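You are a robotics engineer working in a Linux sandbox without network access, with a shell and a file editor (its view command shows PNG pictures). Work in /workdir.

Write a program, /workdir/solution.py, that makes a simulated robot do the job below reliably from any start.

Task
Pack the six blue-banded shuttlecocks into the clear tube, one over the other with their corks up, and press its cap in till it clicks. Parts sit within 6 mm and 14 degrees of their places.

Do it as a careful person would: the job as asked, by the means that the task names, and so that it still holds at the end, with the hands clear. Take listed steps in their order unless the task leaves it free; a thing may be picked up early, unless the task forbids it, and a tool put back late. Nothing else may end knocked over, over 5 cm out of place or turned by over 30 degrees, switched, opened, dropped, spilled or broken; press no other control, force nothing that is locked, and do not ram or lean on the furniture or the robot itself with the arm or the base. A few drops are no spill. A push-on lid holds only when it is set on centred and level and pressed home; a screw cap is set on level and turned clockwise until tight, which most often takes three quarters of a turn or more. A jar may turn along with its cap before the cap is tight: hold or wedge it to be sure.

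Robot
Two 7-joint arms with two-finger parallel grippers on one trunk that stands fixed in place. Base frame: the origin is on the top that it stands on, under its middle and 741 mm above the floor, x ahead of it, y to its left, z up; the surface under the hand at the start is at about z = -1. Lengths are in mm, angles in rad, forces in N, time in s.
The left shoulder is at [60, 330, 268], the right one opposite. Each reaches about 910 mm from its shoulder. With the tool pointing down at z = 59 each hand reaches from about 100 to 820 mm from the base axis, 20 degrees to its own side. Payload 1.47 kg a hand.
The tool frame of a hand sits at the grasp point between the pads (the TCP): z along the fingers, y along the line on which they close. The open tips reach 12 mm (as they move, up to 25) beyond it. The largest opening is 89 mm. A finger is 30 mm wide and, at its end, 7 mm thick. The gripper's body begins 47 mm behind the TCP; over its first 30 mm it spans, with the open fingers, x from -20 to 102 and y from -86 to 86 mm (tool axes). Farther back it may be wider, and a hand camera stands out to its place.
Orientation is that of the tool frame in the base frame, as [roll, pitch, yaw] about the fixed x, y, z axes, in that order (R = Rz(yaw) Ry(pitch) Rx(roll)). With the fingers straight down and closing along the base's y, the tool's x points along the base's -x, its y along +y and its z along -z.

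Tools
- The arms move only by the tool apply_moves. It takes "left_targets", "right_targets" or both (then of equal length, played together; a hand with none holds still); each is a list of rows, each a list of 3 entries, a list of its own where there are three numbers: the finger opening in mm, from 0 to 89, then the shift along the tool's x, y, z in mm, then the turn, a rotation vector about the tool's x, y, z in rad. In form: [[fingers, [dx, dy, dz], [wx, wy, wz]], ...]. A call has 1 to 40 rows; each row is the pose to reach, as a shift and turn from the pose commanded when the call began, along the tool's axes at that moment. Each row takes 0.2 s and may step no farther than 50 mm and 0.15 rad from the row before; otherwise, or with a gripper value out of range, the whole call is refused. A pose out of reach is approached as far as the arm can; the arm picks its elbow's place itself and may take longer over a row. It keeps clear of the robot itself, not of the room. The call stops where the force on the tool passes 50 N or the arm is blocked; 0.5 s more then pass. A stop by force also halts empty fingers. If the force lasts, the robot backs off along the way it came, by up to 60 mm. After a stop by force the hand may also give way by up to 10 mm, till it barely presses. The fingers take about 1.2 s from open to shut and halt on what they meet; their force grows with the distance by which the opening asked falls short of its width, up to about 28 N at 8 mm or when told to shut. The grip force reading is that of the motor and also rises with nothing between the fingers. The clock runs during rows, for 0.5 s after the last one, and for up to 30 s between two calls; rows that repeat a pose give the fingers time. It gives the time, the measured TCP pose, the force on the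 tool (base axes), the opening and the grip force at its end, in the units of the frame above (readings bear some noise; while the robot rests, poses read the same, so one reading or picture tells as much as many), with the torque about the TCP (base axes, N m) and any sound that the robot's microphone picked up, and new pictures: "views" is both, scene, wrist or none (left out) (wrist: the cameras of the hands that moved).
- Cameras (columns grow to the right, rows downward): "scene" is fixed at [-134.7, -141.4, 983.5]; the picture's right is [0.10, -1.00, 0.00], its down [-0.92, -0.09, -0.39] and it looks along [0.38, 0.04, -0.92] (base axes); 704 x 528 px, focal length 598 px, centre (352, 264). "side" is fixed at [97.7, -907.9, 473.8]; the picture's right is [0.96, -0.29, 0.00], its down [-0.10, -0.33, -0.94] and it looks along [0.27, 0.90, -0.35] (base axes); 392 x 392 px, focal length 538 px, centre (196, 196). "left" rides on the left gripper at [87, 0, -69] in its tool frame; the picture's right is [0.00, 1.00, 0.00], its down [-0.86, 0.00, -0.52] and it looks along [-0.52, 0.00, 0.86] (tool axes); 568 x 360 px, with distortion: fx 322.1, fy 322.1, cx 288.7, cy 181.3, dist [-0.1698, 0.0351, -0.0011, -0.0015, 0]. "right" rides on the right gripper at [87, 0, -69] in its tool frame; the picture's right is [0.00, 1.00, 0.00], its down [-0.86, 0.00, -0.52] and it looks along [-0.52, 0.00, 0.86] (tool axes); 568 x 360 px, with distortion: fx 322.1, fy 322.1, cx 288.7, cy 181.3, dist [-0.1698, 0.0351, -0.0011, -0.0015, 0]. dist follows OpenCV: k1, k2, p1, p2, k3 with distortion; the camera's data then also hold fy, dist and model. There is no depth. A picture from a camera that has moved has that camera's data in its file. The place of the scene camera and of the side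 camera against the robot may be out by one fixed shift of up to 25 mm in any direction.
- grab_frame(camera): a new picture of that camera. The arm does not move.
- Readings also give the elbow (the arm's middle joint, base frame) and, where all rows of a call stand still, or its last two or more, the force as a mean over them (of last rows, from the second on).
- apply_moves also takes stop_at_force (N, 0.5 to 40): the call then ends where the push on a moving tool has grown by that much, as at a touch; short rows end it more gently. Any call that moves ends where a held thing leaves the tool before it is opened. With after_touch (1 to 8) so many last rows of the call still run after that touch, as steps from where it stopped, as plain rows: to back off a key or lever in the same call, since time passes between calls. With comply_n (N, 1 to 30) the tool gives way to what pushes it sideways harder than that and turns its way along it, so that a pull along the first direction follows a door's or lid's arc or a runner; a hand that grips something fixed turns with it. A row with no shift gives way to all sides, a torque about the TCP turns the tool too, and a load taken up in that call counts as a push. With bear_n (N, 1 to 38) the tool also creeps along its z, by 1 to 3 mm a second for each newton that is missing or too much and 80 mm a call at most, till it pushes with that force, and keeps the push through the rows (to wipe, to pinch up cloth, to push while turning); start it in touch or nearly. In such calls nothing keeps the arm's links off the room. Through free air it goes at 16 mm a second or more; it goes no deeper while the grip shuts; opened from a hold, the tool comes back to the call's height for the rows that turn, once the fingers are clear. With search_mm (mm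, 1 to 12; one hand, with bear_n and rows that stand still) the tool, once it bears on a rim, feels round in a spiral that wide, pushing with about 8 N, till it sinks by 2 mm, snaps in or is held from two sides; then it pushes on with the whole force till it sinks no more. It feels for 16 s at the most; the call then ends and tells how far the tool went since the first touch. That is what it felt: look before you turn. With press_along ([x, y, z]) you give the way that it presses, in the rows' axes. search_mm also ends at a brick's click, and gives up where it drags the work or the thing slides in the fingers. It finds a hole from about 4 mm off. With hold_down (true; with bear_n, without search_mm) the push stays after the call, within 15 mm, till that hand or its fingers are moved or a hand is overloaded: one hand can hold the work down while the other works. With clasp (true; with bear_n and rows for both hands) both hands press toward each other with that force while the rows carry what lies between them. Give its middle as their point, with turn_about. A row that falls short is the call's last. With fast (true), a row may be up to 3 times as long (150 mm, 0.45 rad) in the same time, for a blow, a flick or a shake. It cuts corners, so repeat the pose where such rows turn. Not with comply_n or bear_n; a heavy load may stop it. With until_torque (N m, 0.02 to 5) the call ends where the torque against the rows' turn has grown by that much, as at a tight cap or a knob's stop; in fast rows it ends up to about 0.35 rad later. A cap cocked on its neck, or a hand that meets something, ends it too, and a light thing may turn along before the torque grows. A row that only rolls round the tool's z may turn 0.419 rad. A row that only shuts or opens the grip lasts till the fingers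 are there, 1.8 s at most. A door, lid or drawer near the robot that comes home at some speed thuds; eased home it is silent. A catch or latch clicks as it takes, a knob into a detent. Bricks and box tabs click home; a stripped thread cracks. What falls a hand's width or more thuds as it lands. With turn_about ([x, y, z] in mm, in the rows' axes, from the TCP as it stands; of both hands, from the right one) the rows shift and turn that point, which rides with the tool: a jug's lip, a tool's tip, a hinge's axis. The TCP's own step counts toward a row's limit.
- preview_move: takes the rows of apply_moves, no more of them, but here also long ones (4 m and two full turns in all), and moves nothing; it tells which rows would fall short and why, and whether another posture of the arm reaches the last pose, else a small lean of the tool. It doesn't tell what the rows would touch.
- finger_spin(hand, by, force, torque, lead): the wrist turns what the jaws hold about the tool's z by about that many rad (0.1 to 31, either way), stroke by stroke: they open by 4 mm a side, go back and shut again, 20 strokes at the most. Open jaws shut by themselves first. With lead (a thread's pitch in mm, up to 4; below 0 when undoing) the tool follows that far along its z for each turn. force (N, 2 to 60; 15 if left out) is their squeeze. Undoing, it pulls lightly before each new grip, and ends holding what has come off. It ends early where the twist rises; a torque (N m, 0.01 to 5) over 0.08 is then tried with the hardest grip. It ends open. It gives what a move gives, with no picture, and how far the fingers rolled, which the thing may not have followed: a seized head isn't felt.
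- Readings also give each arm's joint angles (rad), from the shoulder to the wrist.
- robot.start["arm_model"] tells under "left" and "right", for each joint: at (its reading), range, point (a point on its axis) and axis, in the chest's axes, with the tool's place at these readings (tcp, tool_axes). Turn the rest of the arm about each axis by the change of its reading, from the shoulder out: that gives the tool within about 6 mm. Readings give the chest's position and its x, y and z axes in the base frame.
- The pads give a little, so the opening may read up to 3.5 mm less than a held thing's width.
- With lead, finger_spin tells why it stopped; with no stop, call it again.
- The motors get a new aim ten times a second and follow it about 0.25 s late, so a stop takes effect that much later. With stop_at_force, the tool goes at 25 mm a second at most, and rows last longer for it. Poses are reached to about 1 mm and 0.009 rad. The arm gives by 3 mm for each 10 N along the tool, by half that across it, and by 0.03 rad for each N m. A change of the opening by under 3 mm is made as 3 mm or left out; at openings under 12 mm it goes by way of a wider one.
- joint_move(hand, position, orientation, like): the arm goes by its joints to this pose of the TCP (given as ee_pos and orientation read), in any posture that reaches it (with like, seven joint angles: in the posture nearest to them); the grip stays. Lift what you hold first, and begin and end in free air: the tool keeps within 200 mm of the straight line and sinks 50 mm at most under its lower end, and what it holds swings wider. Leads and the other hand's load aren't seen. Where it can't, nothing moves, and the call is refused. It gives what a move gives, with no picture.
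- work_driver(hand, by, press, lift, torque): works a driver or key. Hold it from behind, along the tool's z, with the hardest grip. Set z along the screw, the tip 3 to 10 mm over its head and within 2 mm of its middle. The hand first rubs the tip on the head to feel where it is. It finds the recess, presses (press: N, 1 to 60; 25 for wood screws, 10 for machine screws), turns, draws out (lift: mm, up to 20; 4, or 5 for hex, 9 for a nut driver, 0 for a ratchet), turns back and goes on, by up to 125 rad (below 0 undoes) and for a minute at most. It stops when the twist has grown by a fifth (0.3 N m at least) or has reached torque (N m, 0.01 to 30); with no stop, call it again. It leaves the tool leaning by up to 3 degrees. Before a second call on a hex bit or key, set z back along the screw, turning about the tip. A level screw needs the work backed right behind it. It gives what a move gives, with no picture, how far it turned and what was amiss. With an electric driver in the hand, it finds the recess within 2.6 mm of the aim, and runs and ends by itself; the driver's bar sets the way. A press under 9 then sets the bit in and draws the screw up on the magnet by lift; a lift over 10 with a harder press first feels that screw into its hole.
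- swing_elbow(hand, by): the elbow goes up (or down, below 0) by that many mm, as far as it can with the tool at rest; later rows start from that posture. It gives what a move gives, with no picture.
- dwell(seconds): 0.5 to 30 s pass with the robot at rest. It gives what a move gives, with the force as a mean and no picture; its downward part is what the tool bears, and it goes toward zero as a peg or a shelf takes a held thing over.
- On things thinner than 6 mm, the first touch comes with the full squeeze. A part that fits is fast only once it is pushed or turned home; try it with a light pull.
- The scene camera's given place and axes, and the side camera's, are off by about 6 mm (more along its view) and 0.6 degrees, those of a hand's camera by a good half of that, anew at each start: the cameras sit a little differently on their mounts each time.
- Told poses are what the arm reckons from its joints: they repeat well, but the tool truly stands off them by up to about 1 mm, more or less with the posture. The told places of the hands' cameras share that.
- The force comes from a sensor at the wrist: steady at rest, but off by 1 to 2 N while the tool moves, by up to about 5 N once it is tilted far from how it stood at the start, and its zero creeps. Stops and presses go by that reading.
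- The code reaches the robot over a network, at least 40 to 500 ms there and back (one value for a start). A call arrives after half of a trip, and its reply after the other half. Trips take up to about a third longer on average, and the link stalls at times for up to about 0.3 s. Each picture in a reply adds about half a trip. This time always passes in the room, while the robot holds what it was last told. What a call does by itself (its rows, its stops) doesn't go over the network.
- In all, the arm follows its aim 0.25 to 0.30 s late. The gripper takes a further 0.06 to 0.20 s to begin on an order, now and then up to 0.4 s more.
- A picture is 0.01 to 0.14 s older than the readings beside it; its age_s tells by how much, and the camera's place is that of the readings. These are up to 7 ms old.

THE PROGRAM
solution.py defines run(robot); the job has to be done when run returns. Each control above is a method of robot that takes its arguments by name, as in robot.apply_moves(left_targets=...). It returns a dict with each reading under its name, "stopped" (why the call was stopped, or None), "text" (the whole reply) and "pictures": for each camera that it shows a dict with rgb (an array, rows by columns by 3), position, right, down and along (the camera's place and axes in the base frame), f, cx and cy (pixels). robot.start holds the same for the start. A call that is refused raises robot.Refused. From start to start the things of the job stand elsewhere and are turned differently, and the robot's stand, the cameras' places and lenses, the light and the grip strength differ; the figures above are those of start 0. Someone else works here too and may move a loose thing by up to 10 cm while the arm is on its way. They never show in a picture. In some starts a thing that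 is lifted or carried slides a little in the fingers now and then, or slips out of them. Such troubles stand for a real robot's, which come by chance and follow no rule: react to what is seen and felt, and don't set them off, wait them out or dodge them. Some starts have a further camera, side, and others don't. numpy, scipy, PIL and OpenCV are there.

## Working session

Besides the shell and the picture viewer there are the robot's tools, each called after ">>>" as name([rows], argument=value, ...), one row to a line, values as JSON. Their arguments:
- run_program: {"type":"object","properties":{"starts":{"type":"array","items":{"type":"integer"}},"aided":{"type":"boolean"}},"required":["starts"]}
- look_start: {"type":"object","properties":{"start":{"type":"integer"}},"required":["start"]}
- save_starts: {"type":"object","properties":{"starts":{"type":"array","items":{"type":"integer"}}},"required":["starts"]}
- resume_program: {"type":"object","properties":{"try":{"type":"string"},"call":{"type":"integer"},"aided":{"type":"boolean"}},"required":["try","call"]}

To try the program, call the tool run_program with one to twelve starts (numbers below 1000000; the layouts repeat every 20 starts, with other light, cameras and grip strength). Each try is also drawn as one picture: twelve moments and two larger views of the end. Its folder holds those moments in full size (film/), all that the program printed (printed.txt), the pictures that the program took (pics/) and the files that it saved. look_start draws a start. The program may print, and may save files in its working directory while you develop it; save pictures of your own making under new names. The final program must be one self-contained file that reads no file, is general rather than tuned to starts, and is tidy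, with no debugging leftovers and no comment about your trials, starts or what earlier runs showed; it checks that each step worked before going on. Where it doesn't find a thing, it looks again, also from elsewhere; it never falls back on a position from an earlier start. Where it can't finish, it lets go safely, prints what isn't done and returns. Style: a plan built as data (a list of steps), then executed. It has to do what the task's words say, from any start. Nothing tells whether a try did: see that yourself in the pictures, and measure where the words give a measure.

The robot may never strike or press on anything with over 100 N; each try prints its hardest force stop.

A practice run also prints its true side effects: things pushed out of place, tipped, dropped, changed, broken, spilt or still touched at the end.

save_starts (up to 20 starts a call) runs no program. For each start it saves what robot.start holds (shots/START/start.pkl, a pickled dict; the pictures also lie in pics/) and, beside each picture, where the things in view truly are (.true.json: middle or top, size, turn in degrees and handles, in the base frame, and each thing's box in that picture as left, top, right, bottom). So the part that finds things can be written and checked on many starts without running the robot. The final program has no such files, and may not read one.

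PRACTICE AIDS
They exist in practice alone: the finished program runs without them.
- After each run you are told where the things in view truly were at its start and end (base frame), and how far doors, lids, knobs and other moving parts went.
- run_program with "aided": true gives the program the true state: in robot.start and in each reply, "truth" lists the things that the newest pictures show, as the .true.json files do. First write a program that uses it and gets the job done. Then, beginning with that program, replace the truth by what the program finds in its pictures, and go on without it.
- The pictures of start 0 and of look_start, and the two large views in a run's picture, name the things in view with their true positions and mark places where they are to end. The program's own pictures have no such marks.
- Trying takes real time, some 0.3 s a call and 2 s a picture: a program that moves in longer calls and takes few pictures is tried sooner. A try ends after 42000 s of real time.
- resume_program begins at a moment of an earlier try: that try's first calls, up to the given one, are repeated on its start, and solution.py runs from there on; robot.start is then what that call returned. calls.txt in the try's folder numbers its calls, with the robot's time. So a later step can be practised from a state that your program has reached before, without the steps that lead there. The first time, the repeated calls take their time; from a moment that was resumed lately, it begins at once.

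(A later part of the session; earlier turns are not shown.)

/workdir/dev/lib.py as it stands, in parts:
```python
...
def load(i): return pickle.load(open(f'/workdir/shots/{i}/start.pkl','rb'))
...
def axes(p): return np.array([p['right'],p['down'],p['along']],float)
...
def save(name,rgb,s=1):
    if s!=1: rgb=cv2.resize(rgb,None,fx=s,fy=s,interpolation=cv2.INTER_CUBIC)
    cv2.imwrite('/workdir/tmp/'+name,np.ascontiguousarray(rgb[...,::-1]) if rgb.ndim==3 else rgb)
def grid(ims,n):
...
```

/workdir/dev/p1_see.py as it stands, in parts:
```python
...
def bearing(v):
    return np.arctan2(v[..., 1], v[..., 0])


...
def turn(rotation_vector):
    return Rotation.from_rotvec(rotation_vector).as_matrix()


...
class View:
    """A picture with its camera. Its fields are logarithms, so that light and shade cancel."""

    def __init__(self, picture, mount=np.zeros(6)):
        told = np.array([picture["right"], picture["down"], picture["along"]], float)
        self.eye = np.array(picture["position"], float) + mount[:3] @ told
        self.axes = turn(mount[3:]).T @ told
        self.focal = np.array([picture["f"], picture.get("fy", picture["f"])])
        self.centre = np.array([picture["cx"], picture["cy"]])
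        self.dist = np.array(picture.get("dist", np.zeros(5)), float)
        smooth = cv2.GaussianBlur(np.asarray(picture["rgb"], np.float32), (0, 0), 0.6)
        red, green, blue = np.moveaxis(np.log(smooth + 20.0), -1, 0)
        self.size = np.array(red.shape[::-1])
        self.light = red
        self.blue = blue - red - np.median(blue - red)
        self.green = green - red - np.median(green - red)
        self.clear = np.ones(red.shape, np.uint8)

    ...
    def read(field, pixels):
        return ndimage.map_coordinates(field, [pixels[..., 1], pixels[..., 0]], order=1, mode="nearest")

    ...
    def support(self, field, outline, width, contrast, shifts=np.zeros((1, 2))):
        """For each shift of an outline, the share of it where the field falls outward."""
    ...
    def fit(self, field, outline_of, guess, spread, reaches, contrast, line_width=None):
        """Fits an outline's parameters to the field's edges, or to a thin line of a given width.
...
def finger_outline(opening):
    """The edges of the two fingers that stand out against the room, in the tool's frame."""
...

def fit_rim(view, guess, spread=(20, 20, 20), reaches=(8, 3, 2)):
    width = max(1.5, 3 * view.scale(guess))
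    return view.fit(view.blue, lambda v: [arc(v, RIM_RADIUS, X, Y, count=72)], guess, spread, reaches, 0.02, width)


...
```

View /workdir/start0/pics/000_scene.png

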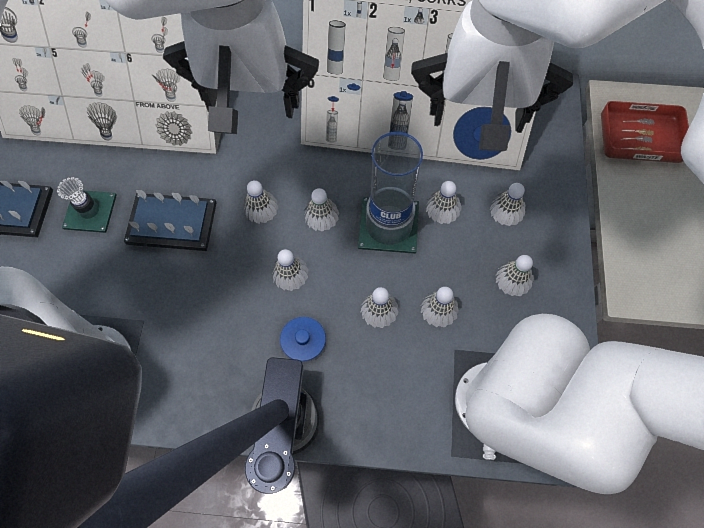

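```bash
cd /workdir/dev && cat e2.py | head -60; python -c "
import pickle,lib
L=pickle.load(open('../runs/005_start0/log.pkl','rb'))
for i,(t,d) in enumerate(L): print(i,t,d['right_ee_pos'],d['right_orientation'],d['right_gripper_width'],list(d['pictures']))
"; cat ../runs/005_start0/printed.txt | cut -c1-250 | head -70
```

```text
def run(robot):
    b=Bot(robot);h='right'
    b.go('left',[300,400,400],down())
    T=[360.9,-138.1]
    for k,(xy,yaw,zr) in enumerate([([249.06,29.63],0,250),([196.88,-132.46],-1.0,250),([371.8,102],0,235),([412.84,-353.09],0,235),([405.96,-234.84],-4.28,250),([207.49,-235.74],-1.57,255)]):
        p,R=b.cmd[h]
        if yaw<-3: b.go(h,[p[0],p[1],300],down(-2.5))
        b.go(h,xy+[300],down(yaw),g=45)
        b.go(h,xy+[135],hold=2,views='wrist',tag='hover')
        b.go(h,xy+[86],step=20,hold=1,views='wrist',tag='low')
        b.go(h,None,g=22,views='wrist',tag='shut');b.grab('side')
        b.go(h,xy+[345],views='wrist',tag='lift')
        if yaw<-3: b.go(h,None,down(-2.5))
        b.go(h,T+[340],down(-.8),hold=2,views='wrist',tag='over')
        b.go(h,T+[zr],step=10,stop_at_force=3,views='wrist',tag='in');b.grab('side')
        b.go(h,None,g=32,views='wrist',tag='open');b.grab('side')
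        b.go(h,T+[300],views='wrist',tag='out');b.grab('side')
    C=[131.4,-9.57]
    b.go(h,C+[300],down(-2.2),g=45)
    b.go(h,C+[100],hold=2,views='wrist',tag='caphover')
    b.dump()
0  [318.5, -227.7, 395.4] [3.14, 0.002, 3.14] 88.8 []
1  [249.0, 30.4, 300.1] [-3.14, -0.002, 3.14] 44.8 []
2 hover [248.7, 30.1, 134.9] [3.142, -0.002, 3.14] 44.8 ['right']
3 low [248.8, 29.9, 86.1] [-3.14, -0.002, 3.14] 44.8 ['right']
4 shut [248.8, 29.9, 86.2] [3.142, -0.002, 3.14] 26.4 ['right']
5  [248.8, 29.9, 86.2] [3.142, -0.002, 3.14] 26.4 ['side']
6 lift [249.1, 29.3, 345.8] [-3.14, -0.003, 3.14] 26.4 ['right']
7 over [360.3, -138.6, 340.0] [3.14, -0.004, 2.339] 26.4 ['right']
8 in [360.9, -137.7, 250.3] [3.14, -0.005, 2.339] 26.4 ['right']
9  [360.9, -137.7, 250.3] [3.14, -0.005, 2.339] 26.4 ['side']
10 open [360.9, -137.7, 250.3] [3.14, -0.003, 2.341] 32.4 ['right']
11  [360.9, -137.7, 250.3] [3.14, -0.003, 2.341] 32.4 ['side']
12 out [360.5, -138.4, 300.7] [3.14, -0.003, 2.341] 32.4 ['right']
13  [360.5, -138.4, 300.7] [3.14, -0.003, 2.341] 32.4 ['side']
14  [196.7, -132.6, 300.1] [3.138, 0.002, 2.143] 45.2 []
15 hover [196.5, -132.2, 135.2] [3.14, 0.0, 2.143] 45.2 ['right']
16 low [197.0, -132.4, 86.5] [3.14, 0.0, 2.143] 45.2 ['right']
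17 shut [196.9, -132.4, 86.5] [3.14, 0.0, 2.143] 26.4 ['right']
18  [196.9, -132.4, 86.5] [3.14, 0.0, 2.143] 26.4 ['side']
19 lift [196.4, -132.4, 345.5] [3.14, 0.0, 2.143] 26.4 ['right']
20 over [361.4, -137.8, 339.9] [3.14, 0.003, 2.338] 26.4 ['right']
21 in [360.9, -137.6, 249.5] [3.14, 0.003, 2.338] 26.4 ['right']
22  [360.9, -137.6, 249.5] [3.14, 0.003, 2.338] 26.4 ['side']
23 open [360.8, -137.5, 249.7] [3.14, 0.003, 2.338] 32.0 ['right']
24  [360.8, -137.5, 249.7] [3.14, 0.003, 2.338] 32.0 ['side']
25 out [360.2, -137.8, 300.1] [3.14, 0.003, 2.338] 32.0 ['right']
26  [360.2, -137.8, 300.1] [3.14, 0.003, 2.338] 32.0 ['side']
27  [371.4, 102.6, 300.2] [-3.14, -0.004, -3.141] 45.2 []
28 hover [371.4, 102.5, 135.0] [-3.142, -0.004, 3.14] 45.2 ['right']
29 low [371.4, 102.2, 85.7] [-3.142, -0.004, 3.14] 45.2 ['right']
30 shut [371.5, 102.2, 85.8] [-3.142, -0.004, 3.14] 26.4 ['right']
31  [371.5, 102.2, 85.8] [-3.142, -0.004, 3.14] 26.4 ['side']
32 lift [371.0, 101.8, 345.0] [-3.14, -0.005, 3.14] 26.4 ['right']
33 over [360.3, -138.1, 339.8] [3.138, -0.002, 2.344] 26.4 ['right']
34 in [360.9, -137.5, 318.7] [3.138, -0.001, 2.346] 26.0 ['right']
35  [360.9, -137.5, 318.7] [3.138, -0.001, 2.346] 26.0 ['side']
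36 open [360.4, -137.5, 317.5] [3.14, -0.001, 2.346] 32.0 ['right']
37  [360.4, -137.5, 317.5] [3.14, -0.001, 2.346] 32.0 ['side']
38 out [360.6, -138.4, 298.8] [3.14, -0.001, 2.346] 32.0 ['right']
39  [360.6, -138.4, 298.8] [3.14, -0.001, 2.346] 32.0 ['side']
40  [411.5, -354.2, 299.1] [3.14, -0.005, 3.14] 45.2 []
41 hover [411.2, -354.6, 134.3] [3.141, -0.007, 3.14] 45.2 ['right']
42 low [411.8, -354.2, 85.0] [3.141, -0.007, 3.138] 45.2 ['right']
43 shut [411.7, -354.3, 84.9] [3.141, -0.005, 3.14] 26.8 ['right']
44  [411.7, -354.3, 84.9] [3.141, -0.005, 3.14] 26.8 ['side']
45 lift [411.9, -353.5, 344.0] [-3.14, -0.007, 3.14] 26.8 ['right']
46 over [360.3, -138.3, 338.7] [-3.137, -0.002, 2.339] 26.8 ['right']
47 in [361.1, -138.6, 282.2] [-3.138, -0.004, 2.341] 26.8 ['right']
48  [361.1, -138.6, 282.2] [-3.138, -0.004, 2.341] 26.8 ['side']
49 open [361.2, -138.5, 283.2] [-3.138, -0.004, 2.341] 31.6 ['right']
50  [361.2, -138.5, 283.2] [-3.138, -0.004, 2.341] 31.6 ['side']
51 out [360.6, -138.3, 300.5] [-3.138, -0.004, 2.341] 31.6 ['right']
52  [360.6, -138.3, 300.5] [-3.138, -0.004, 2.341] 31.6 ['side']
53  [361.0, -138.3, 300.3] [3.14, 0.002, 0.639] 31.6 []
54  [405.1, -235.1, 300.5] [3.141, 0.002, -1.142] 44.8 []
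55 hover [405.9, -235.5, 136.2] [3.141, 0.002, -1.138] 44.8 ['right']
56 low [406.2, -235.3, 87.1] [3.141, 0.002, -1.138] 44.8 ['right']
57 shut [406.1, -235.5, 87.1] [3.142, -0.001, -1.14] 26.8 ['right']
58  [406.1, -235.5, 87.1] [3.142, -0.001, -1.14] 26.8 ['side']
59 lift [404.3, -235.0, 346.0] [3.14, -0.001, -1.14] 26.8 ['right']
60  [405.3, -234.7, 345.5] [-3.142, 0.004, 0.639] 26.8 []
61 over [360.5, -137.8, 340.4] [-3.14, 0.004, 2.339] 26.8 ['right']
62 in [360.6, -138.1, 250.8] [-3.14, 0.004, 2.337] 26.8 ['right']
63  [360.6, -138.1, 250.8] [-3.14, 0.004, 2.337] 26.8 ['side']
64 open [360.4, -138.2, 250.5] [-3.14, 0.004, 2.337] 31.6 ['right']
65  [360.4, -138.2, 250.5] [-3.14, 0.004, 2.337] 31.6 ['side']
66 out [360.1, -137.8, 301.1] [-3.141, 0.004, 2.337] 31.6 ['right']
67  [360.1, -137.8, 301.1] [-3.141, 0.004, 2.337] 31.6 ['side']
68  [206.6, -235.8, 299.8] [3.139, 0.005, 1.566] 44.4 []
69 hover [206.9, -235.9, 135.5] [3.141, 0.007, 1.567] 44.4 ['right']
70 low [207.2, -235.7, 85.9] [3.14, 0.002, 1.567] 44.4 ['right']
71 shut [207.2, -235.7, 86.9] [3.138, 0.002, 1.567] 26.8 ['right']
72  [207.2, -235.7, 86.9] [3.138, 0.002, 1.567] 26.8 ['side']
73 lift [206.0, -235.0, 345.4] [3.138, 0.002, 1.569] 26.8 ['right']
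74 over [360.6, -137.6, 340.5] [3.14, 0.005, 2.337] 26.8 ['right']
75 in [360.4, -138.0, 255.2] [3.14, 0.005, 2.337] 26.8 ['right']
76  [360.4, -138.0, 255.2] [3.14, 0.005, 2.337] 26.8 ['side']
77 open [360.7, -138.4, 256.0] [3.14, 0.005, 2.337] 31.6 ['right']
78  [360.7, -138.4, 256.0] [3.14, 0.005, 2.337] 31.6 ['side']
79 out [360.0, -138.3, 301.1] [3.14, 0.005, 2.337] 31.6 ['right']
80  [360.0, -138.3, 301.1] [3.14, 0.005, 2.337] 31.6 ['side']
81  [131.9, -8.6, 299.2] [3.135, 0.003, 0.936] 44.4 []
82 caphover [131.8, -9.9, 100.0] [3.137, 0.003, 0.939] 44.4 ['right']
 ->[300. 400. 400.] 3.2 e [ 0.2 -0.4 -0.1] [-1.  0. -2.] F [-0.1, 0.0, 0.0] w 88.8 0.0 q [ 0.7 -0.9 -0.5  2.1 -0.4  1.9 -2.8]  
 ->[249.1  29.6 300. ] 5.5 e [-0.1  0.8  0.1] [-2.  2. -2.] F [0.1, -0.2, 0.1] w 44.8 0.1 q [ 1.2 -0.2 -0.1  2.1 -0.   1.3 -2. ]  
hover ->[249.1  29.6 135. ] 7.5 e [-0.4  0.5 -0.1] [-0.  2. -2.] F [0.1, 0.0, 0.2] w 44.8 0.1 q [ 1.2 -0.1 -0.1  2.4 -0.   0.8 -2. ]  
low ->[249.1  29.6  86. ] 9.0 e [-0.3  0.3  0.1] [-2.  2. -2.] F [-0.1, 0.0, 0.1] w 44.8 0.1 q [ 1.2  0.  -0.1  2.5  0.   0.7 -2.1]  
shut ->[249.1  29.6  86. ] 10.6 e [-0.3  0.3  0.2] [-0.  2. -2.] F [0.0, 0.0, 0.2] w 26.4 18.6 q [ 1.2  0.  -0.1  2.5  0.   0.7 -2.1]  
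lift ->[249.1  29.6 345. ] 12.7 e [ 0.  -0.3  0.8] [-2.  3. -2.] F [-0.1, 0.1, 0.0] w 26.4 17.9 q [ 1.2 -0.2 -0.1  2.  -0.   1.4 -2. ]  
over ->[ 360.9 -138.1  340. ] 14.9 e [-0.6 -0.5  0. ] [ 4.  2. -3.] F [0.0, -0.1, -0.2] w 26.4 17.9 q [ 0.9 -0.4 -0.3  2.1 -0.1  1.4 -1.6]  
in ->[ 360.9 -138.1  250. ] 19.1 e [0.  0.4 0.3] [ 5.  2. -3.] F [0.0, 0.0, 0.0] w 26.4 17.7 q [ 0.9 -0.4 -0.3  2.4 -0.1  1.2 -1.7]  
open ->[ 360.9 -138.1  250. ] 20.2 e [0.  0.4 0.3] [ 3.  1. -1.] F [0.1, -0.2, 0.1] w 32.4 0.0 q [ 0.9 -0.4 -0.3  2.4 -0.1  1.2 -1.7]  ['heard: thud']
out ->[ 360.9 -138.1  300. ] 21.3 e [-0.4 -0.3  0.7] [ 3.  1. -1.] F [0.2, 0.1, -0.1] w 32.4 0.0 q [ 0.9 -0.4 -0.3  2.2 -0.1  1.3 -1.7]  
 ->[ 196.9 -132.5  300. ] 23.2 e [-0.2 -0.1  0.1] [ 0. -4.  1.] F [0.1, 0.1, 0.0] w 45.2 0.0 q [ 1.  -0.8  0.   2.5  0.   1.5 -1.2]  
hover ->[ 196.9 -132.5  135. ] 25.1 e [-0.4  0.3  0.2] [ 1. -1.  1.] F [0.1, -0.2, 0.1] w 45.2 0.2 q [ 1.  -0.7  0.   2.9  0.   0.9 -1.2]  
low ->[ 196.9 -132.5   86. ] 26.6 e [0.1 0.1 0.5] [ 1. -1.  1.] F [0.0, 0.0, 0.1] w 45.2 0.0 q [ 1.  -0.6  0.   3.   0.   0.7 -1.2]  
shut ->[ 196.9 -132.5   86. ] 28.0 e [0.  0.1 0.5] [ 1. -1.  1.] F [0.0, 0.0, 0.2] w 26.4 17.2 q [ 1.  -0.6  0.   3.   0.   0.7 -1.2]  
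lift ->[ 196.9 -132.5  345. ] 30.1 e [-0.5  0.1  0.5] [ 1. -1.  1.] F [-0.1, 0.1, 0.1] w 26.4 17.3 q [ 1.  -0.8  0.   2.4  0.   1.6 -1.2]  
over ->[ 360.9 -138.1  340. ] 32.1 e [ 0.5  0.3 -0.1] [-1. -3. -4.] F [0.1, 0.3, 0.0] w 26.4 17.7 q [ 0.9 -0.4 -0.3  2.1 -0.1  1.4 -1.7]  
in ->[ 360.9 -138.1  250. ] 36.4 e [ 0.   0.5 -0.5] [-1. -3. -4.] F [0.0, 0.2, 0.1] w 26.4 18.0 q [ 0.9 -0.4 -0.3  2.4 -0.1  1.2 -1.6]  
open ->[ 360.9 -138.1  250. ] 37.7 e [-0.1  0.6 -0.3] [-1. -3. -4.] F [0.0, 0.1, 0.2] w 32.0 0.0 q [ 0.9 -0.4 -0.3  2.4 -0.1  1.2 -1.6]  ['heard: thud']
out ->[ 360.9 -138.1  300. ] 38.8 e [-0.7  0.3  0.1] [-1. -3. -4.] F [0.2, 0.0, -0.2] w 32.0 0.2 q [ 0.9 -0.4 -0.3  2.2 -0.1  1.3 -1.6]  
 ->[371.8 102.  300. ] 40.9 e [-0.4  0.6  0.2] [-2.  4.  1.] F [0.0, 0.2, 0.3] w 45.2 0.1 q [ 1.1  0.2 -0.2  1.6  0.   1.4 -2.2]  
hover ->[371.8 102.  135. ] 42.9 e [-0.4  0.5  0. ] [ 0.  4. -2.] F [-0.2, -0.1, 0.0] w 45.2 0.0 q [ 1.1  0.3 -0.2  1.9  0.1  0.9 -2.3]  
low ->[371.8 102.   86. ] 44.3 e [-0.4  0.2 -0.3] [ 0.  4. -2.] F [0.1, 0.0, 0.1] w 45.2 0.2 q [ 1.1  0.4 -0.2  2.   0.1  0.8 -2.3]  
shut ->[371.8 102.   86. ] 45.7 e [-0.3  0.2 -0.2] [ 0.  4. -2.] F [0.2, -0.1, 0.2] w 26.4 18.0 q [ 1.1  0.4 -0.2  2.   0.1  0.8 -2.3]  
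lift ->[371.8 102.  345. ] 47.8 e [-0.8 -0.2  0. ] [-2.  5. -2.] F [0.1, -0.1, -0.5] w 26.4 17.9 q [ 1.1  0.2 -0.2  1.5  0.   1.5 -2.2]  
over ->[ 360.9 -138.1  340. ] 50.2 e [-0.6  0.  -0.2] [ 4. -1.  2.] F [0.0, 0.1, 0.0] w 26.4 18.2 q [ 1.  -0.4 -0.3  2.1 -0.1  1.4 -1.6]  
in ->[ 360.9 -138.1  235. ] 52.1 e [ 0.   0.6 83.7] [ 3. -2.  4.] F [-0.1, 0.2, 1.7] w 26.0 14.6 q [ 1.  -0.4 -0.3  2.2 -0.1  1.4 -1.6] stopped in row 4 (right hand): the force on the tool changed by as much as was asked; the commanded pose now lies 
open ->[ 360.9 -137.5  318.7] 53.2 e [-0.5  0.  -1.2] [-1.  1.  0.] F [0.2, -0.2, 0.2] w 32.0 0.0 q [ 1.  -0.4 -0.3  2.2 -0.1  1.4 -1.6]  ['heard: thud']
out ->[ 360.9 -138.1  300. ] 54.1 e [-0.3 -0.3 -1.2] [-1.  1.  0.] F [0.1, 0.0, 0.0] w 32.0 0.1 q [ 1.  -0.4 -0.3  2.2 -0.1  1.3 -1.6]  
 ->[ 412.8 -353.1  300. ] 56.2 e [-1.3 -1.1 -0.9] [ 2.  5. -2.] F [0.0, 0.1, 0.3] w 45.2 0.1 q [ 0.9 -0.7 -0.8  2.2 -0.4  1.4 -2.8]  
hover ->[ 412.8 -353.1  135. ] 58.1 e [-1.6 -1.5 -0.7] [ 1.  7. -2.] F [0.1, -0.1, 0.0] w 45.2 0.1 q [ 1.  -0.5 -1.1  2.6 -0.6  0.9 -2.8]  
low ->[ 412.8 -353.1   86. ] 59.6 e [-1.  -1.1 -1. ] [ 1.  7. -4.] F [0.1, 0.0, 0.0] w 45.2 0.1 q [ 1.1 -0.3 -1.2  2.6 -0.5  0.7 -2.8]  
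shut ->[ 412.8 -353.1   86. ] 60.8 e [-1.1 -1.2 -1.1] [ 1.  5. -2.] F [0.3, 0.1, 0.2] w 26.8 17.3 q [ 1.1 -0.3 -1.2  2.6 -0.5  0.7 -2.8]  
lift ->[ 412.8 -353.1  345. ] 62.9 e [-0.9 -0.4 -1. ] [-2.  7. -2.] F [0.2, 0.3, 0.2] w 26.8 17.3 q [ 1.  -0.6 -0.7  2.1 -0.4  1.6 -2.8]  
over ->[ 360.9 -138.1  340. ] 65.1 e [-0.6 -0.2 -1.3] [-2.  5. -3.] F [0.1, 0.1, 0.1] w 26.8 17.5 q [ 0.9 -0.4 -0.3  2.1 -0.1  1.4 -1.7]  
in ->[ 360.9 -138.1  235. ] 68.3 e [ 0.2 -0.5 47.2] [ 0.  5. -1.] F [0.0, 0.8, -0.6] w 26.8 17.3 q [ 0.9 -0.4 -0.3  2.3 -0.1  1.3 -1.7] stopped in row 7 (right hand): the force on the tool changed by as much as was asked; the commanded pose now lies 
open ->[ 361.1 -138.6  282.2] 69.4 e [0.1 0.1 1. ] [0. 0. 0.] F [0.1, 0.0, 0.0] w 31.6 0.1 q [ 0.9 -0.4 -0.3  2.3 -0.1  1.3 -1.7]  
out ->[ 360.9 -138.1  300. ] 70.3 e [-0.3 -0.2  0.5] [0. 0. 0.] F [0.2, -0.2, -0.1] w 31.6 0.0 q [ 0.9 -0.4 -0.3  2.2 -0.1  1.3 -1.7]  
 ->[ 360.9 -138.1  300. ] 73.6 e [ 0.1 -0.2  0.3] [-2.  1. -3.] F [0.3, 0.0, 0.0] w 31.6 0.0 q [ 0.6 -0.4 -0.   2.2 -0.   1.3 -0.1]  
 ->[ 406.  -234.8  300. ] 76.8 e [-0.9 -0.3  0.5] [ 2.  1. -4.] F [0.1, 0.2, 0.1] w 44.8 0.1 q [ 0.2 -0.4  0.1  2.2  0.   1.3  1.4]  
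hover ->[ 406.  -234.8  135. ] 78.8 e [-0.1 -0.7  1.2] [2. 1. 0.] F [0.2, 0.1, 0.0] w 44.8 0.0 q [ 0.2 -0.2  0.1  2.6  0.   0.8  1.4]  
low ->[ 406.  -234.8   86. ] 80.2 e [ 0.2 -0.5  1.1] [2. 1. 0.] F [0.2, 0.2, 0.1] w 44.8 0.0 q [ 0.2 -0.1  0.1  2.6  0.   0.6  1.4]  
shut ->[ 406.  -234.8   86. ] 82.0 e [ 0.1 -0.7  1.1] [-1. -1. -2.] F [0.2, 0.1, 0.3] w 26.8 16.2 q [ 0.2 -0.1  0.1  2.6  0.   0.6  1.4]  
lift ->[ 406.  -234.8  345. ] 84.1 e [-1.7 -0.2  1. ] [-2.  1. -2.] F [0.2, 0.1, -0.2] w 26.8 16.1 q [ 0.2 -0.4  0.1  2.1  0.   1.4  1.4]  
 ->[ 406.  -234.8  345. ] 87.3 e [-0.7  0.1  0.5] [-3.  3. -3.] F [0.2, 0.2, -0.2] w 26.8 15.8 q [ 0.5 -0.4 -0.2  2.1 -0.1  1.5 -0.3]  
over ->[ 360.9 -138.1  340. ] 90.9 e [-0.4  0.3  0.4] [-4. -2. -3.] F [0.2, 0.0, -0.1] w 26.8 16.1 q [ 0.9 -0.4 -0.2  2.1 -0.1  1.4 -1.7]  
in ->[ 360.9 -138.1  250. ] 95.1 e [-0.3  0.   0.8] [-4. -2. -5.] F [0.2, 0.2, 0.0] w 26.8 15.7 q [ 0.9 -0.4 -0.3  2.4 -0.1  1.2 -1.7]  
open ->[ 360.9 -138.1  250. ] 96.8 e [-0.5 -0.1  0.5] [-4. -2. -5.] F [0.1, 0.3, 0.1] w 31.6 0.0 q [ 0.9 -0.4 -0.3  2.4 -0.1  1.2 -1.7]  
out ->[ 360.9 -138.1  300. ] 97.9 e [-0.8  0.3  1.1] [-3. -2. -5.] F [0.0, 0.2, -0.1] w 31.6 0.0 q [ 0.9 -0.4 -0.3  2.2 -0.1  1.3 -1.7]  
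 ->[ 207.5 -235.7  300. ] 99.8 e [-0.9 -0.1 -0.2] [-5. -3. -6.] F [0.1, 0.4, -0.1] w 44.4 0.0 q [ 0.6 -1.1 -0.   2.6 -0.   1.6 -0.9]  
hover ->[ 207.5 -235.7  135. ] 101.8 e [-0.6 -0.2  0.5] [-7. -1. -5.] F [0.1, 0.2, 0.0] w 44.4 0.1 q [ 0.6 -1.2 -0.   3.1 -0.1  1.2 -1. ]  
low ->[ 207.5 -235.7   86. ] 103.3 e [-0.3  0.  -0.1] [-2. -2. -5.] F [-0.2, 0.2, 0.2] w 44.4 0.0 q [ 1.1 -1.3 -0.8  3.2 -0.8  1.2 -0.4]  
shut ->[ 207.5 -235.7   86. ] 105.3 e [-0.3  0.   0.9] [-2. -4. -5.] F [-0.2, 0.0, 0.1] w 26.8 15.9 q [ 1.1 -1.3 -0.8  3.2 -0.8  1.2 -0.4]  
lift ->[ 207.5 -235.7  345. ] 107.4 e [-1.5  0.7  0.4] [-2. -4. -3.] F [-0.1, 0.0, 0.1] w 26.8 16.1 q [ 1.4 -1.2 -0.3  2.4 -0.3  1.8 -0.4]  
over ->[ 360.9 -138.1  340. ] 109.6 e [-0.3  0.5  0.5] [-2. -5. -5.] F [-0.1, 0.1, 0.0] w 26.8 15.8 q [ 1.9 -0.8 -0.8  2.1 -0.6  1.6 -1.2]  
in ->[ 360.9 -138.1  255. ] 113.6 e [-0.5  0.1  0.2] [-2. -5. -5.] F [0.2, 0.0, 0.2] w 26.8 16.7 q [ 1.8 -0.8 -1.   2.3 -0.7  1.4 -1.2]  
open ->[ 360.9 -138.1  255. ] 114.9 e [-0.2 -0.3  1. ] [-2. -5. -5.] F [0.0, 0.2, 0.2] w 31.6 0.0 q [ 1.8 -0.8 -1.   2.3 -0.7  1.4 -1.2]  
out ->[ 360.9 -138.1  300. ] 116.0 e [-0.9 -0.2  1.1] [-2. -5. -5.] F [-0.1, 0.2, 0.2] w 31.6 0.1 q [ 1.8 -0.8 -0.9  2.2 -0.6  1.5 -1.2]  
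 ->[131.4  -9.6 300. ] 118.9 e [ 0.5  1.  -0.8] [-6. -4. -6.] F [-0.1, 0.0, 0.3] w 44.4 0.0 q [ 1.7 -0.5 -0.2  2.3 -0.1  1.4  0.5]  
caphover ->[131.4  -9.6 100. ] 120.9 e [ 0.4 -0.3  0. ] [-5. -2. -3.] F [0.0, 0.0, 0.2] w 44.4 0.0 q [ 1.7 -0.3 -0.3  2.7 -0.1  0.7  0.5]  
```

```bash
cd /workdir/dev && python -c "
import pickle,lib
L=pickle.load(open('../runs/005_start0/log.pkl','rb'))
g=lambda i:list(L[i][1]['pictures'].values())[0]['rgb']
lib.save('a.png',lib.grid([g(i) for i in (69,70,71,74,75,77,79,66,82)],3))
lib.save('b.png',lib.grid([g(i)[100:392,130:300] for i in (13,26,39,52,67,76,80)],7),1.6)
"; ls ../start0/pics; python -c "
import cv2
a=cv2.imread('/workdir/start0/pics/000_scene.png');print(a.shape)"
```

```text
000_left.json
000_left.png
000_right.json
000_right.png
000_scene.json
000_scene.png
000_side.json
000_side.png
(528, 704, 3)
```

View /workdir/tmp/a.png

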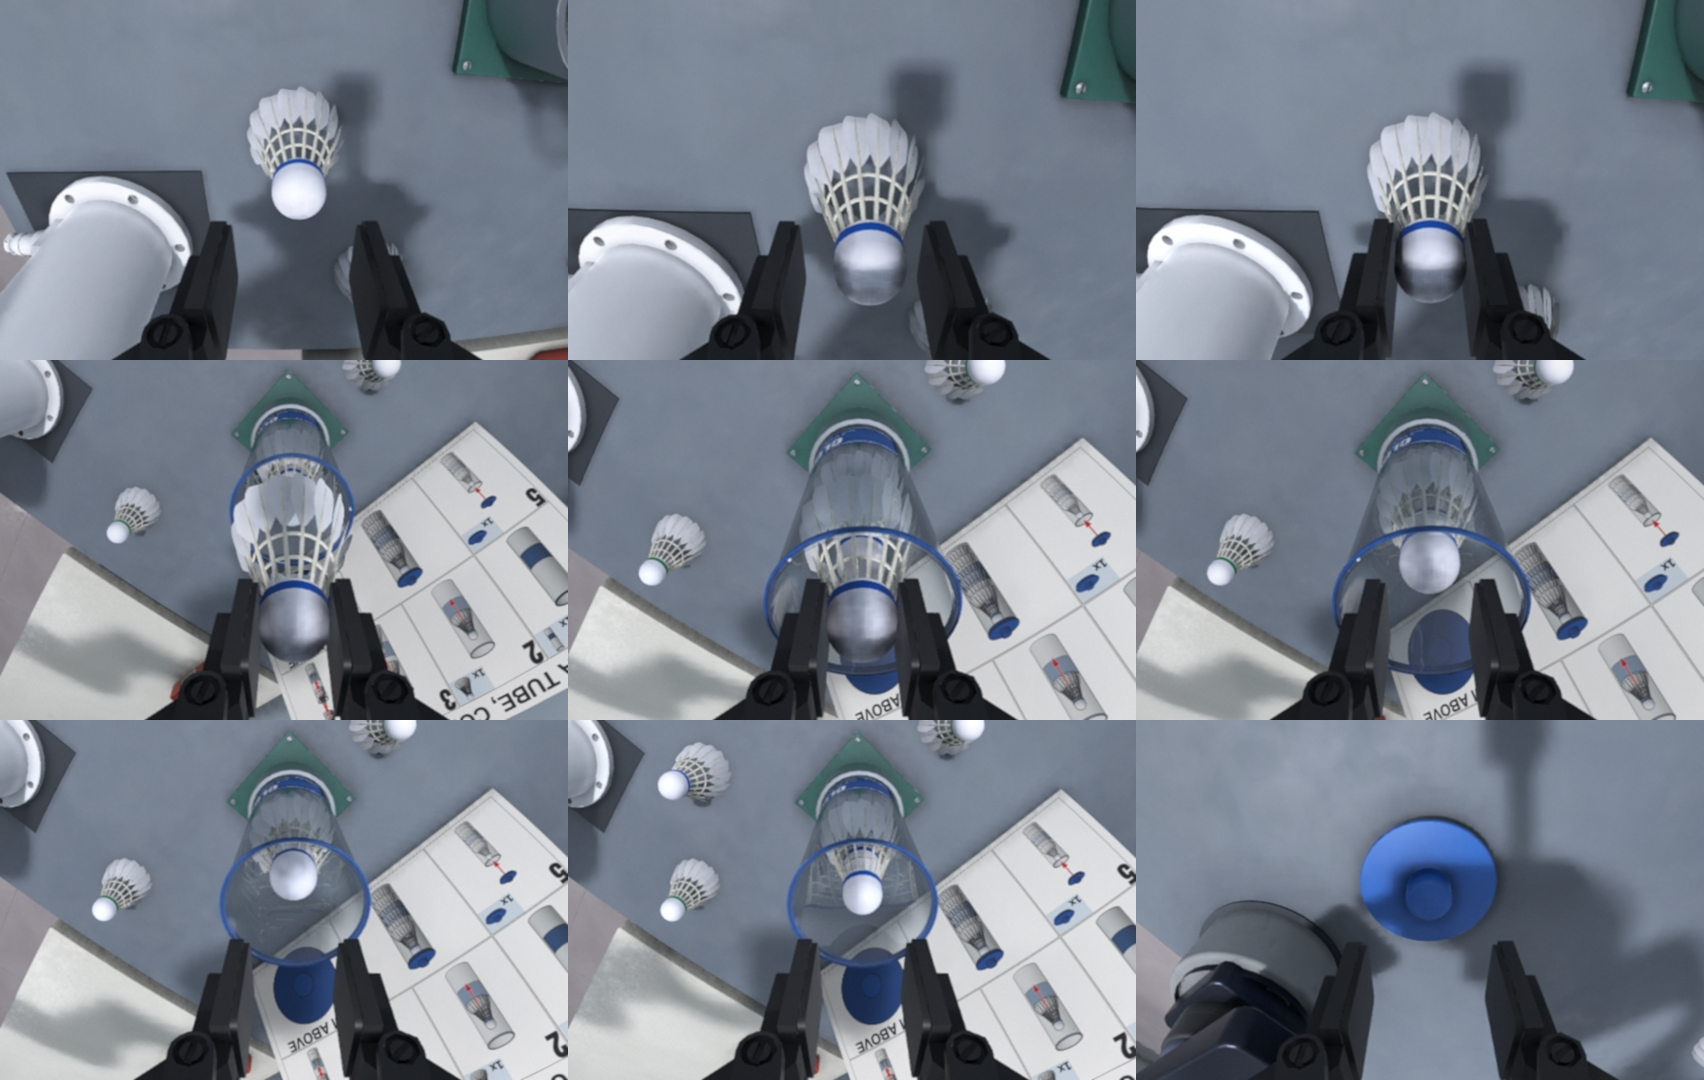

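View /workdir/tmp/b.png

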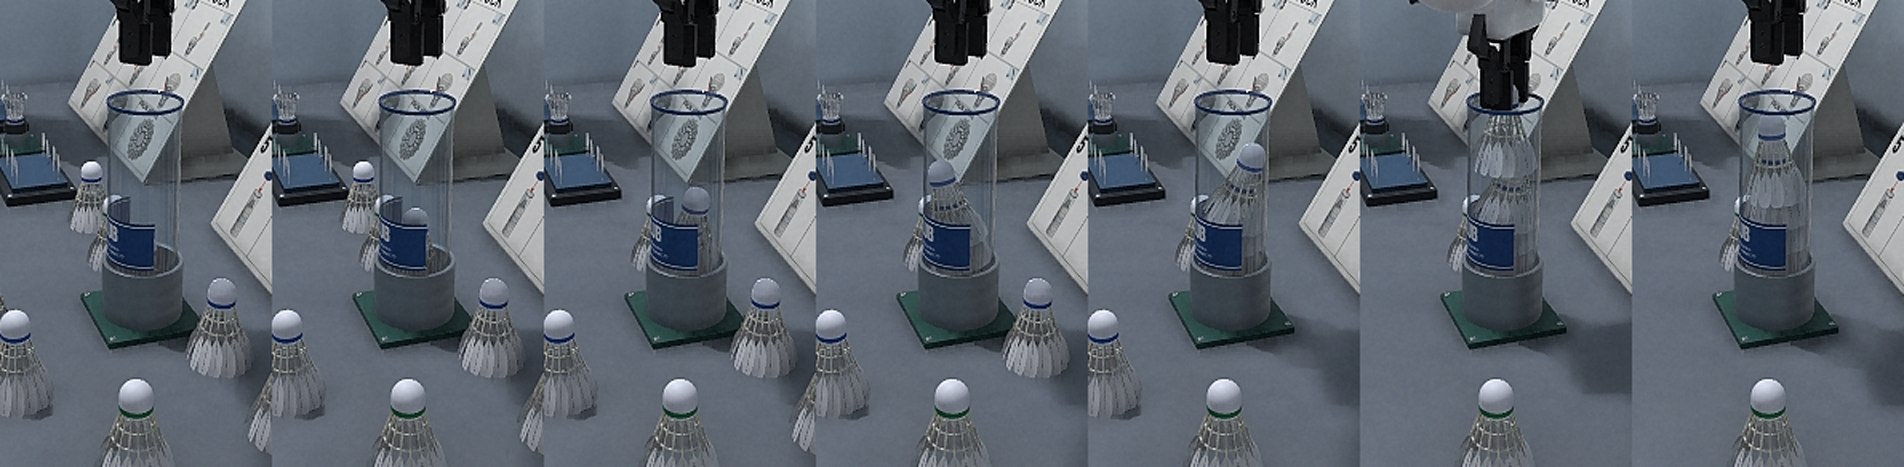

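```bash
cd /workdir/dev && python - <<'E'
import re
s=open('p1_see.py').read()
s=s.replace('''    def __init__(self, picture, mount=np.zeros(6)):
        told = np.array([picture["right"], picture["down"], picture["along"]], float)
        self.eye = np.array(picture["position"], float) + mount[:3] @ told
        self.axes = turn(mount[3:]).T @ told
''','''    def __init__(self, picture, shift=0.0):
        self.eye = np.array(picture["position"], float) + shift
        self.axes = np.array([picture["right"], picture["down"], picture["along"]], float)
''')
s=s.replace('''def fit_rim(''','''def fit_mount(view, place, axes, opening):
    """How far a hand's camera sits off its told place (tool axes), judged by the fingers; or None."""
    def outline_of(shift):
        return [place + (line - shift) @ axes.T for line in finger_outline(opening)]

    shifts = np.mgrid[-12:13:3, -12:13:3, -12:13:3].reshape(3, -1).T
    guess = max(shifts, key=lambda shift: view.support(-view.light, outline_of(shift), 5, 1.0)[0])
    shift, share = view.fit(-view.light, outline_of, guess, (6, 6, 6), (10, 4, 2), 0.1)
    return shift,share


def fit_rim(''',1)
open('p1_see.py','w').write(s)
E
cat > t4.py <<'E'
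from p1_see import *
import p1_see as M
import lib,time,pickle,copy
np.set_printoptions(precision=2,suppress=True,linewidth=200)
def tool(d,h): return np.array(d[h+'_ee_pos']),Rotation.from_euler('xyz',d[h+'_orientation']).as_matrix(),d[h+'_gripper_width']
cal={(s,h):x for s,h,x in pickle.load(open('cal.pkl','rb'))}
M.RIM_RADIUS=35.65
for s in(1,2,4,7,16):
  L=pickle.load(open(f'../runs/008_start{s}/log.pkl','rb'))
  for h in('right','left'):
    D=[d for t,d in L if t=='cal' and h in d['pictures']]
    x=cal[s,h];print(s,h,'bundle rim',x[6:9],round(x[9]*36.45,2))
    for d in D[:4]:
        p=d['pictures'][h];v=View(p);t,R,w=tool(d,h);t0=time.time()
        m,sh=fit_mount(v,t,R,w)
        told=lib.axes(p);eye=p['position']+x[:3]@told;ax=turn(x[3:6]).T@told
        q=t+R[:,2]*15; ref=R.T@(q-(v.eye+(ax@(q-eye))@v.axes))
        if abs(w-45)<2:m45=m
        print('   ',w,round(sh,2),m,m-ref,round(time.time()-t0,2))
    for d in D:
        t,R,w=tool(d,h);v=View(d['pictures'][h],R@m45);r,sh=fit_rim(v,x[6:9],reaches=(14,4,2));print('       ',round(t[2]),round(float(bearing(R[:,0])),1),R.T@(r-x[6:9]),round(sh,2))
E
python t4.py
```

```text
1 right bundle rim [ 309.45 -138.    232.7 ] 35.67
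    88.7 0.92 [ 0.05 -2.3  -1.24] [ 0.98 -0.   -1.44] 0.42
    45.2 0.94 [ 0.23 -2.28 -2.06] [ 1.17  0.02 -2.27] 0.41
    25.9 0.94 [-0.46 -2.54 -0.82] [ 0.49 -0.25 -1.02] 0.42
    88.4 0.9 [ 0.21 -2.49 -1.99] [ 1.17 -0.19 -2.21] 0.41
        360 2.6 [ 1.32 -0.75 -2.86] 1.0
        285 2.6 [ 0.94 -0.13 -2.18] 0.92
        300 1.5 [ 1.31  0.17 -3.39] 0.88
        285 0.4 [ 1.59  0.04 -2.45] 0.96
        285 -0.6 [ 1.06 -0.19 -1.61] 0.88
        380 -0.6 [ 0.42 -0.14 -1.  ] 0.88
        380 1.1 [ 0.95 -0.2  -3.11] 1.0
1 left bundle rim [ 309.79 -138.03  240.6 ] 35.56
    88.7 1.0 [-5.39 -0.97  6.06] [ 0.74 -0.19  5.86] 0.41
    44.8 0.9 [-4.96 -0.54  5.36] [1.15 0.22 5.15] 0.42
    25.9 0.94 [-4.85 -1.04  5.64] [ 1.27 -0.27  5.44] 0.41
    88.7 1.0 [-5.12 -0.88  6.12] [ 0.99 -0.12  5.92] 0.42
        361 -2.6 [ 0.92 -0.15  4.83] 1.0
        285 -2.6 [1.05 0.1  5.61] 0.86
        300 -1.5 [0.75 0.04 5.94] 0.86
        285 -0.4 [1.11 0.25 5.43] 1.0
        286 0.6 [1.14 0.3  5.18] 0.88
        380 0.6 [ 0.64 -0.01  4.1 ] 0.92
        380 -1.1 [ 0.   -0.02  8.01] 1.0
2 right bundle rim [ 346.44 -112.23  231.97] 35.66
    88.9 1.0 [ 4.11 -1.2  -0.31] [ 1.01 -0.05 -0.88] 0.41
    44.4 0.79 [ 3.65 -1.5   0.24] [ 0.57 -0.34 -0.36] 0.42
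    25.5 0.98 [ 3.82 -0.89  0.24] [ 0.73  0.26 -0.35] 0.4
    88.5 0.83 [ 4.19 -1.15 -0.43] [ 1.12 -0.   -1.02] 0.41
        360 2.6 [-0.19 -0.84 -0.61] 1.0
        285 2.6 [ 0.15 -0.41 -0.62] 0.88
        300 1.5 [ 0.42 -0.18 -0.85] 0.92
        285 0.4 [ 0.64 -0.11 -0.58] 1.0
        285 -0.6 [ 0.67 -0.29 -0.03] 0.85
        380 -0.6 [-1.15 -0.2   1.04] 0.92
        380 1.1 [ 0.04 -0.51 -1.49] 0.99
2 left bundle rim [ 346.74 -112.14  230.25] 35.55
    88.9 0.92 [-1.52 -0.17 -2.89] [ 1.33  0.11 -3.14] 0.42
    45.1 0.96 [-1.57 -0.42 -2.9 ] [ 1.28 -0.13 -3.15] 0.41
    25.9 0.88 [-1.9  -0.22 -2.14] [ 0.97  0.06 -2.36] 0.42
    88.9 0.96 [-1.52 -0.64 -2.38] [ 1.34 -0.37 -2.61] 0.41
        361 -2.6 [ 1.11 -0.32 -3.33] 1.0
        285 -2.6 [ 1.09 -0.08 -2.62] 0.92
        300 -1.5 [ 0.92 -0.46 -3.04] 0.89
        285 -0.4 [ 0.99  0.05 -2.51] 1.0
        285 0.6 [ 1.37  0.01 -2.88] 0.92
        380 0.6 [ 0.53 -0.06 -3.17] 0.94
        380 -1.1 [-0.   -0.28 -0.96] 1.0
4 right bundle rim [375.69 -75.44 225.54] 35.5
    88.7 1.0 [ 4.64  1.46 -0.97] [ 1.24  0.26 -0.86] 0.41
    45.3 0.85 [ 4.98  1.21 -1.68] [ 1.6   0.01 -1.6 ] 0.42
    26.0 1.0 [ 4.54  1.34 -0.57] [ 1.17  0.14 -0.5 ] 0.42
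    88.3 0.96 [ 4.58  1.51 -0.56] [ 1.21  0.33 -0.47] 0.41
        360 2.6 [ 1.35 -0.36 -2.04] 1.0
        285 2.6 [ 1.4  -0.22 -1.74] 0.88
        300 1.5 [ 1.2  -0.05 -1.27] 1.0
        285 0.4 [ 1.58  0.14 -1.02] 0.89
        285 -0.6 [ 1.15 -0.04 -0.12] 0.97
        380 -0.6 [ 0.82 -0.29  0.98] 1.0
        380 1.1 [ 1.52  0.   -1.42] 1.0
4 left bundle rim [375.46 -75.83 224.28] 35.65
    88.7 0.98 [-4.7   2.89 -0.43] [ 0.85  0.22 -1.22] 0.41
    45.0 0.83 [-4.51  2.79 -1.47] [ 1.05  0.16 -2.24] 0.4
    25.7 0.83 [-4.83  2.67 -0.74] [ 0.7   0.02 -1.5 ] 0.42
    88.7 0.85 [-4.83  2.66 -1.01] [ 0.73  0.01 -1.78] 0.41
        360 -2.6 [-0.   -0.15 -3.17] 1.0
        285 -2.6 [ 1.25  0.   -2.82] 0.94
        300 -1.5 [ 0.73 -0.24 -2.54] 0.89
        285 -0.4 [ 0.76  0.07 -1.66] 1.0
        285 0.6 [ 0.87  0.29 -2.21] 0.99
        380 0.6 [-0.34 -0.27 -2.42] 1.0
        380 -1.1 [-0.82 -0.72 -0.97] 1.0
7 right bundle rim [ 269.79 -138.05  221.77] 35.77
    88.8 0.96 [ 0.96 -1.63 -2.39] [ 0.77 -0.04 -2.47] 0.41
    45.1 0.9 [ 0.77 -1.87 -2.45] [ 0.56 -0.26 -2.52] 0.41
    25.9 0.98 [ 0.27 -1.75 -1.79] [ 0.09 -0.15 -1.88] 0.41
    88.8 0.98 [ 0.87 -1.59 -2.74] [ 0.67  0.01 -2.81] 0.41
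        359 2.6 [ 0.89 -0.64 -4.1 ] 1.0
        284 2.6 [ 0.85 -0.45 -3.36] 1.0
        299 1.5 [ 0.81 -0.09 -3.31] 0.93
        285 0.4 [ 1.07 -0.27 -3.04] 0.97
        284 -0.6 [ 0.76 -0.21 -2.13] 0.97
        379 -0.6 [ 0.34 -0.26 -1.67] 0.85
        379 1.1 [ 1.04  0.05 -3.97] 1.0
7 left bundle rim [ 270.49 -137.74  228.77] 35.73
    88.8 0.85 [-5.15 -0.58  5.36] [0.87 0.14 4.91] 0.41
    44.8 1.0 [-5.18 -0.83  5.38] [ 0.85 -0.1   4.93] 0.4
    25.9 0.79 [-5.03 -0.66  5.14] [0.98 0.06 4.67] 0.41
    88.8 1.0 [-5.37 -0.28  4.88] [0.66 0.44 4.41] 0.41
        360 -2.6 [ 0.33 -0.    3.78] 1.0
        285 -2.6 [1.25 0.18 3.9 ] 1.0
        300 -1.5 [ 0.98 -0.04  4.44] 0.94
        285 -0.4 [0.77 0.24 5.35] 1.0
        286 0.6 [ 0.93 -0.01  4.89] 0.94
        380 0.6 [0.3  0.17 4.1 ] 0.96
        380 -1.1 [-0.2  -0.28  5.73] 1.0
16 right bundle rim [354.18 -33.17 231.91] 35.69
    88.7 0.98 [-0.14 -1.71  1.39] [0.73 0.34 1.14] 0.42
    45.2 0.98 [ 0.03 -2.1   0.68] [ 0.9  -0.05  0.42] 0.4
    26.0 0.94 [-0.69 -2.04  1.66] [0.17 0.02 1.4 ] 0.41
    88.7 0.83 [ 0.17 -1.64  1.  ] [1.03 0.42 0.75] 0.42
        360 2.6 [ 0.64 -0.38 -0.48] 1.0
        285 2.6 [ 0.88 -0.26  0.13] 0.94
        300 1.5 [ 0.96 -0.03 -0.05] 0.88
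        286 0.4 [ 1.01 -0.    0.35] 1.0
        285 -0.6 [1.08 0.   0.69] 0.89
        380 -0.6 [ 0.09 -0.36  1.51] 0.9
        380 1.1 [ 0.63 -0.16 -0.54] 1.0
16 left bundle rim [354.4  -33.25 239.88] 35.63
    88.7 0.94 [-4.3   3.34  8.42] [0.98 0.23 8.8 ] 0.42
    45.2 0.9 [-4.45  3.36  8.18] [0.84 0.25 8.57] 0.41
    26.0 0.88 [-4.57  3.02  9.07] [ 0.71 -0.11  9.46] 0.4
    88.7 0.71 [-4.15  3.49  9.26] [1.14 0.37 9.66] 0.41
        360 -2.6 [1.42 0.43 8.3 ] 1.0
        285 -2.6 [1.19 0.04 8.35] 0.9
        300 -1.5 [0.98 0.03 8.39] 0.88
        284 -0.4 [1.   0.25 8.68] 0.97
        285 0.6 [0.84 0.47 8.95] 1.0
        380 0.6 [1.45 0.1  8.23] 0.9
        380 -1.1 [ 0.88 -0.19  9.53] 1.0
```

```bash
cd /workdir/dev && python -c "
import lib,cv2
lib.save('a.png',lib.grid([cv2.resize(lib.load(i)['pictures']['scene']['rgb'],None,fx=.55,fy=.55,interpolation=cv2.INTER_AREA) for i in range(20)],5))
import pprint;pprint.pprint(lib.load(0)['arm_model']['right'],width=200)
"
```

```text
{'at': [1.04755, -0.72379, -0.39218, 2.10923, -0.25761, 1.71025, -2.43089],
 'axis': [[0.0, 0.0, 1.0], [-0.8662, 0.4998, 0.0], [-0.331, -0.5736, 0.7493], [-0.6573, 0.7099, 0.2531], [0.751, 0.645, 0.1412], [-0.6516, 0.7585, 0.0009], [0.0011, 0.0022, -1.0]],
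 'point': [[60.0, -330.0, 0.0], [60.0, -330.0, 0.0], [-37.0, -498.1, 219.6], [-1.4, -476.6, 251.7], [260.7, -277.6, 374.2], [260.7, -277.6, 374.2], [318.4, -227.9, 277.4]],
 'range': [[-3.05433, 3.05433], [-2.02458, 2.05949], [-3.05433, 3.05433], [-0.05236, 3.15905], [-3.05433, 3.05433], [-1.65806, 3.10669], [-3.05433, 3.05433]],
 'slides': [False, False, False, False, False, False, False],
 'tcp': [318.6, -227.6, 127.6],
 'tool_axes': [[-1.0, 0.0009, -0.0011], [0.0009, 1.0, 0.0022], [0.0011, 0.0022, -1.0]]}
```

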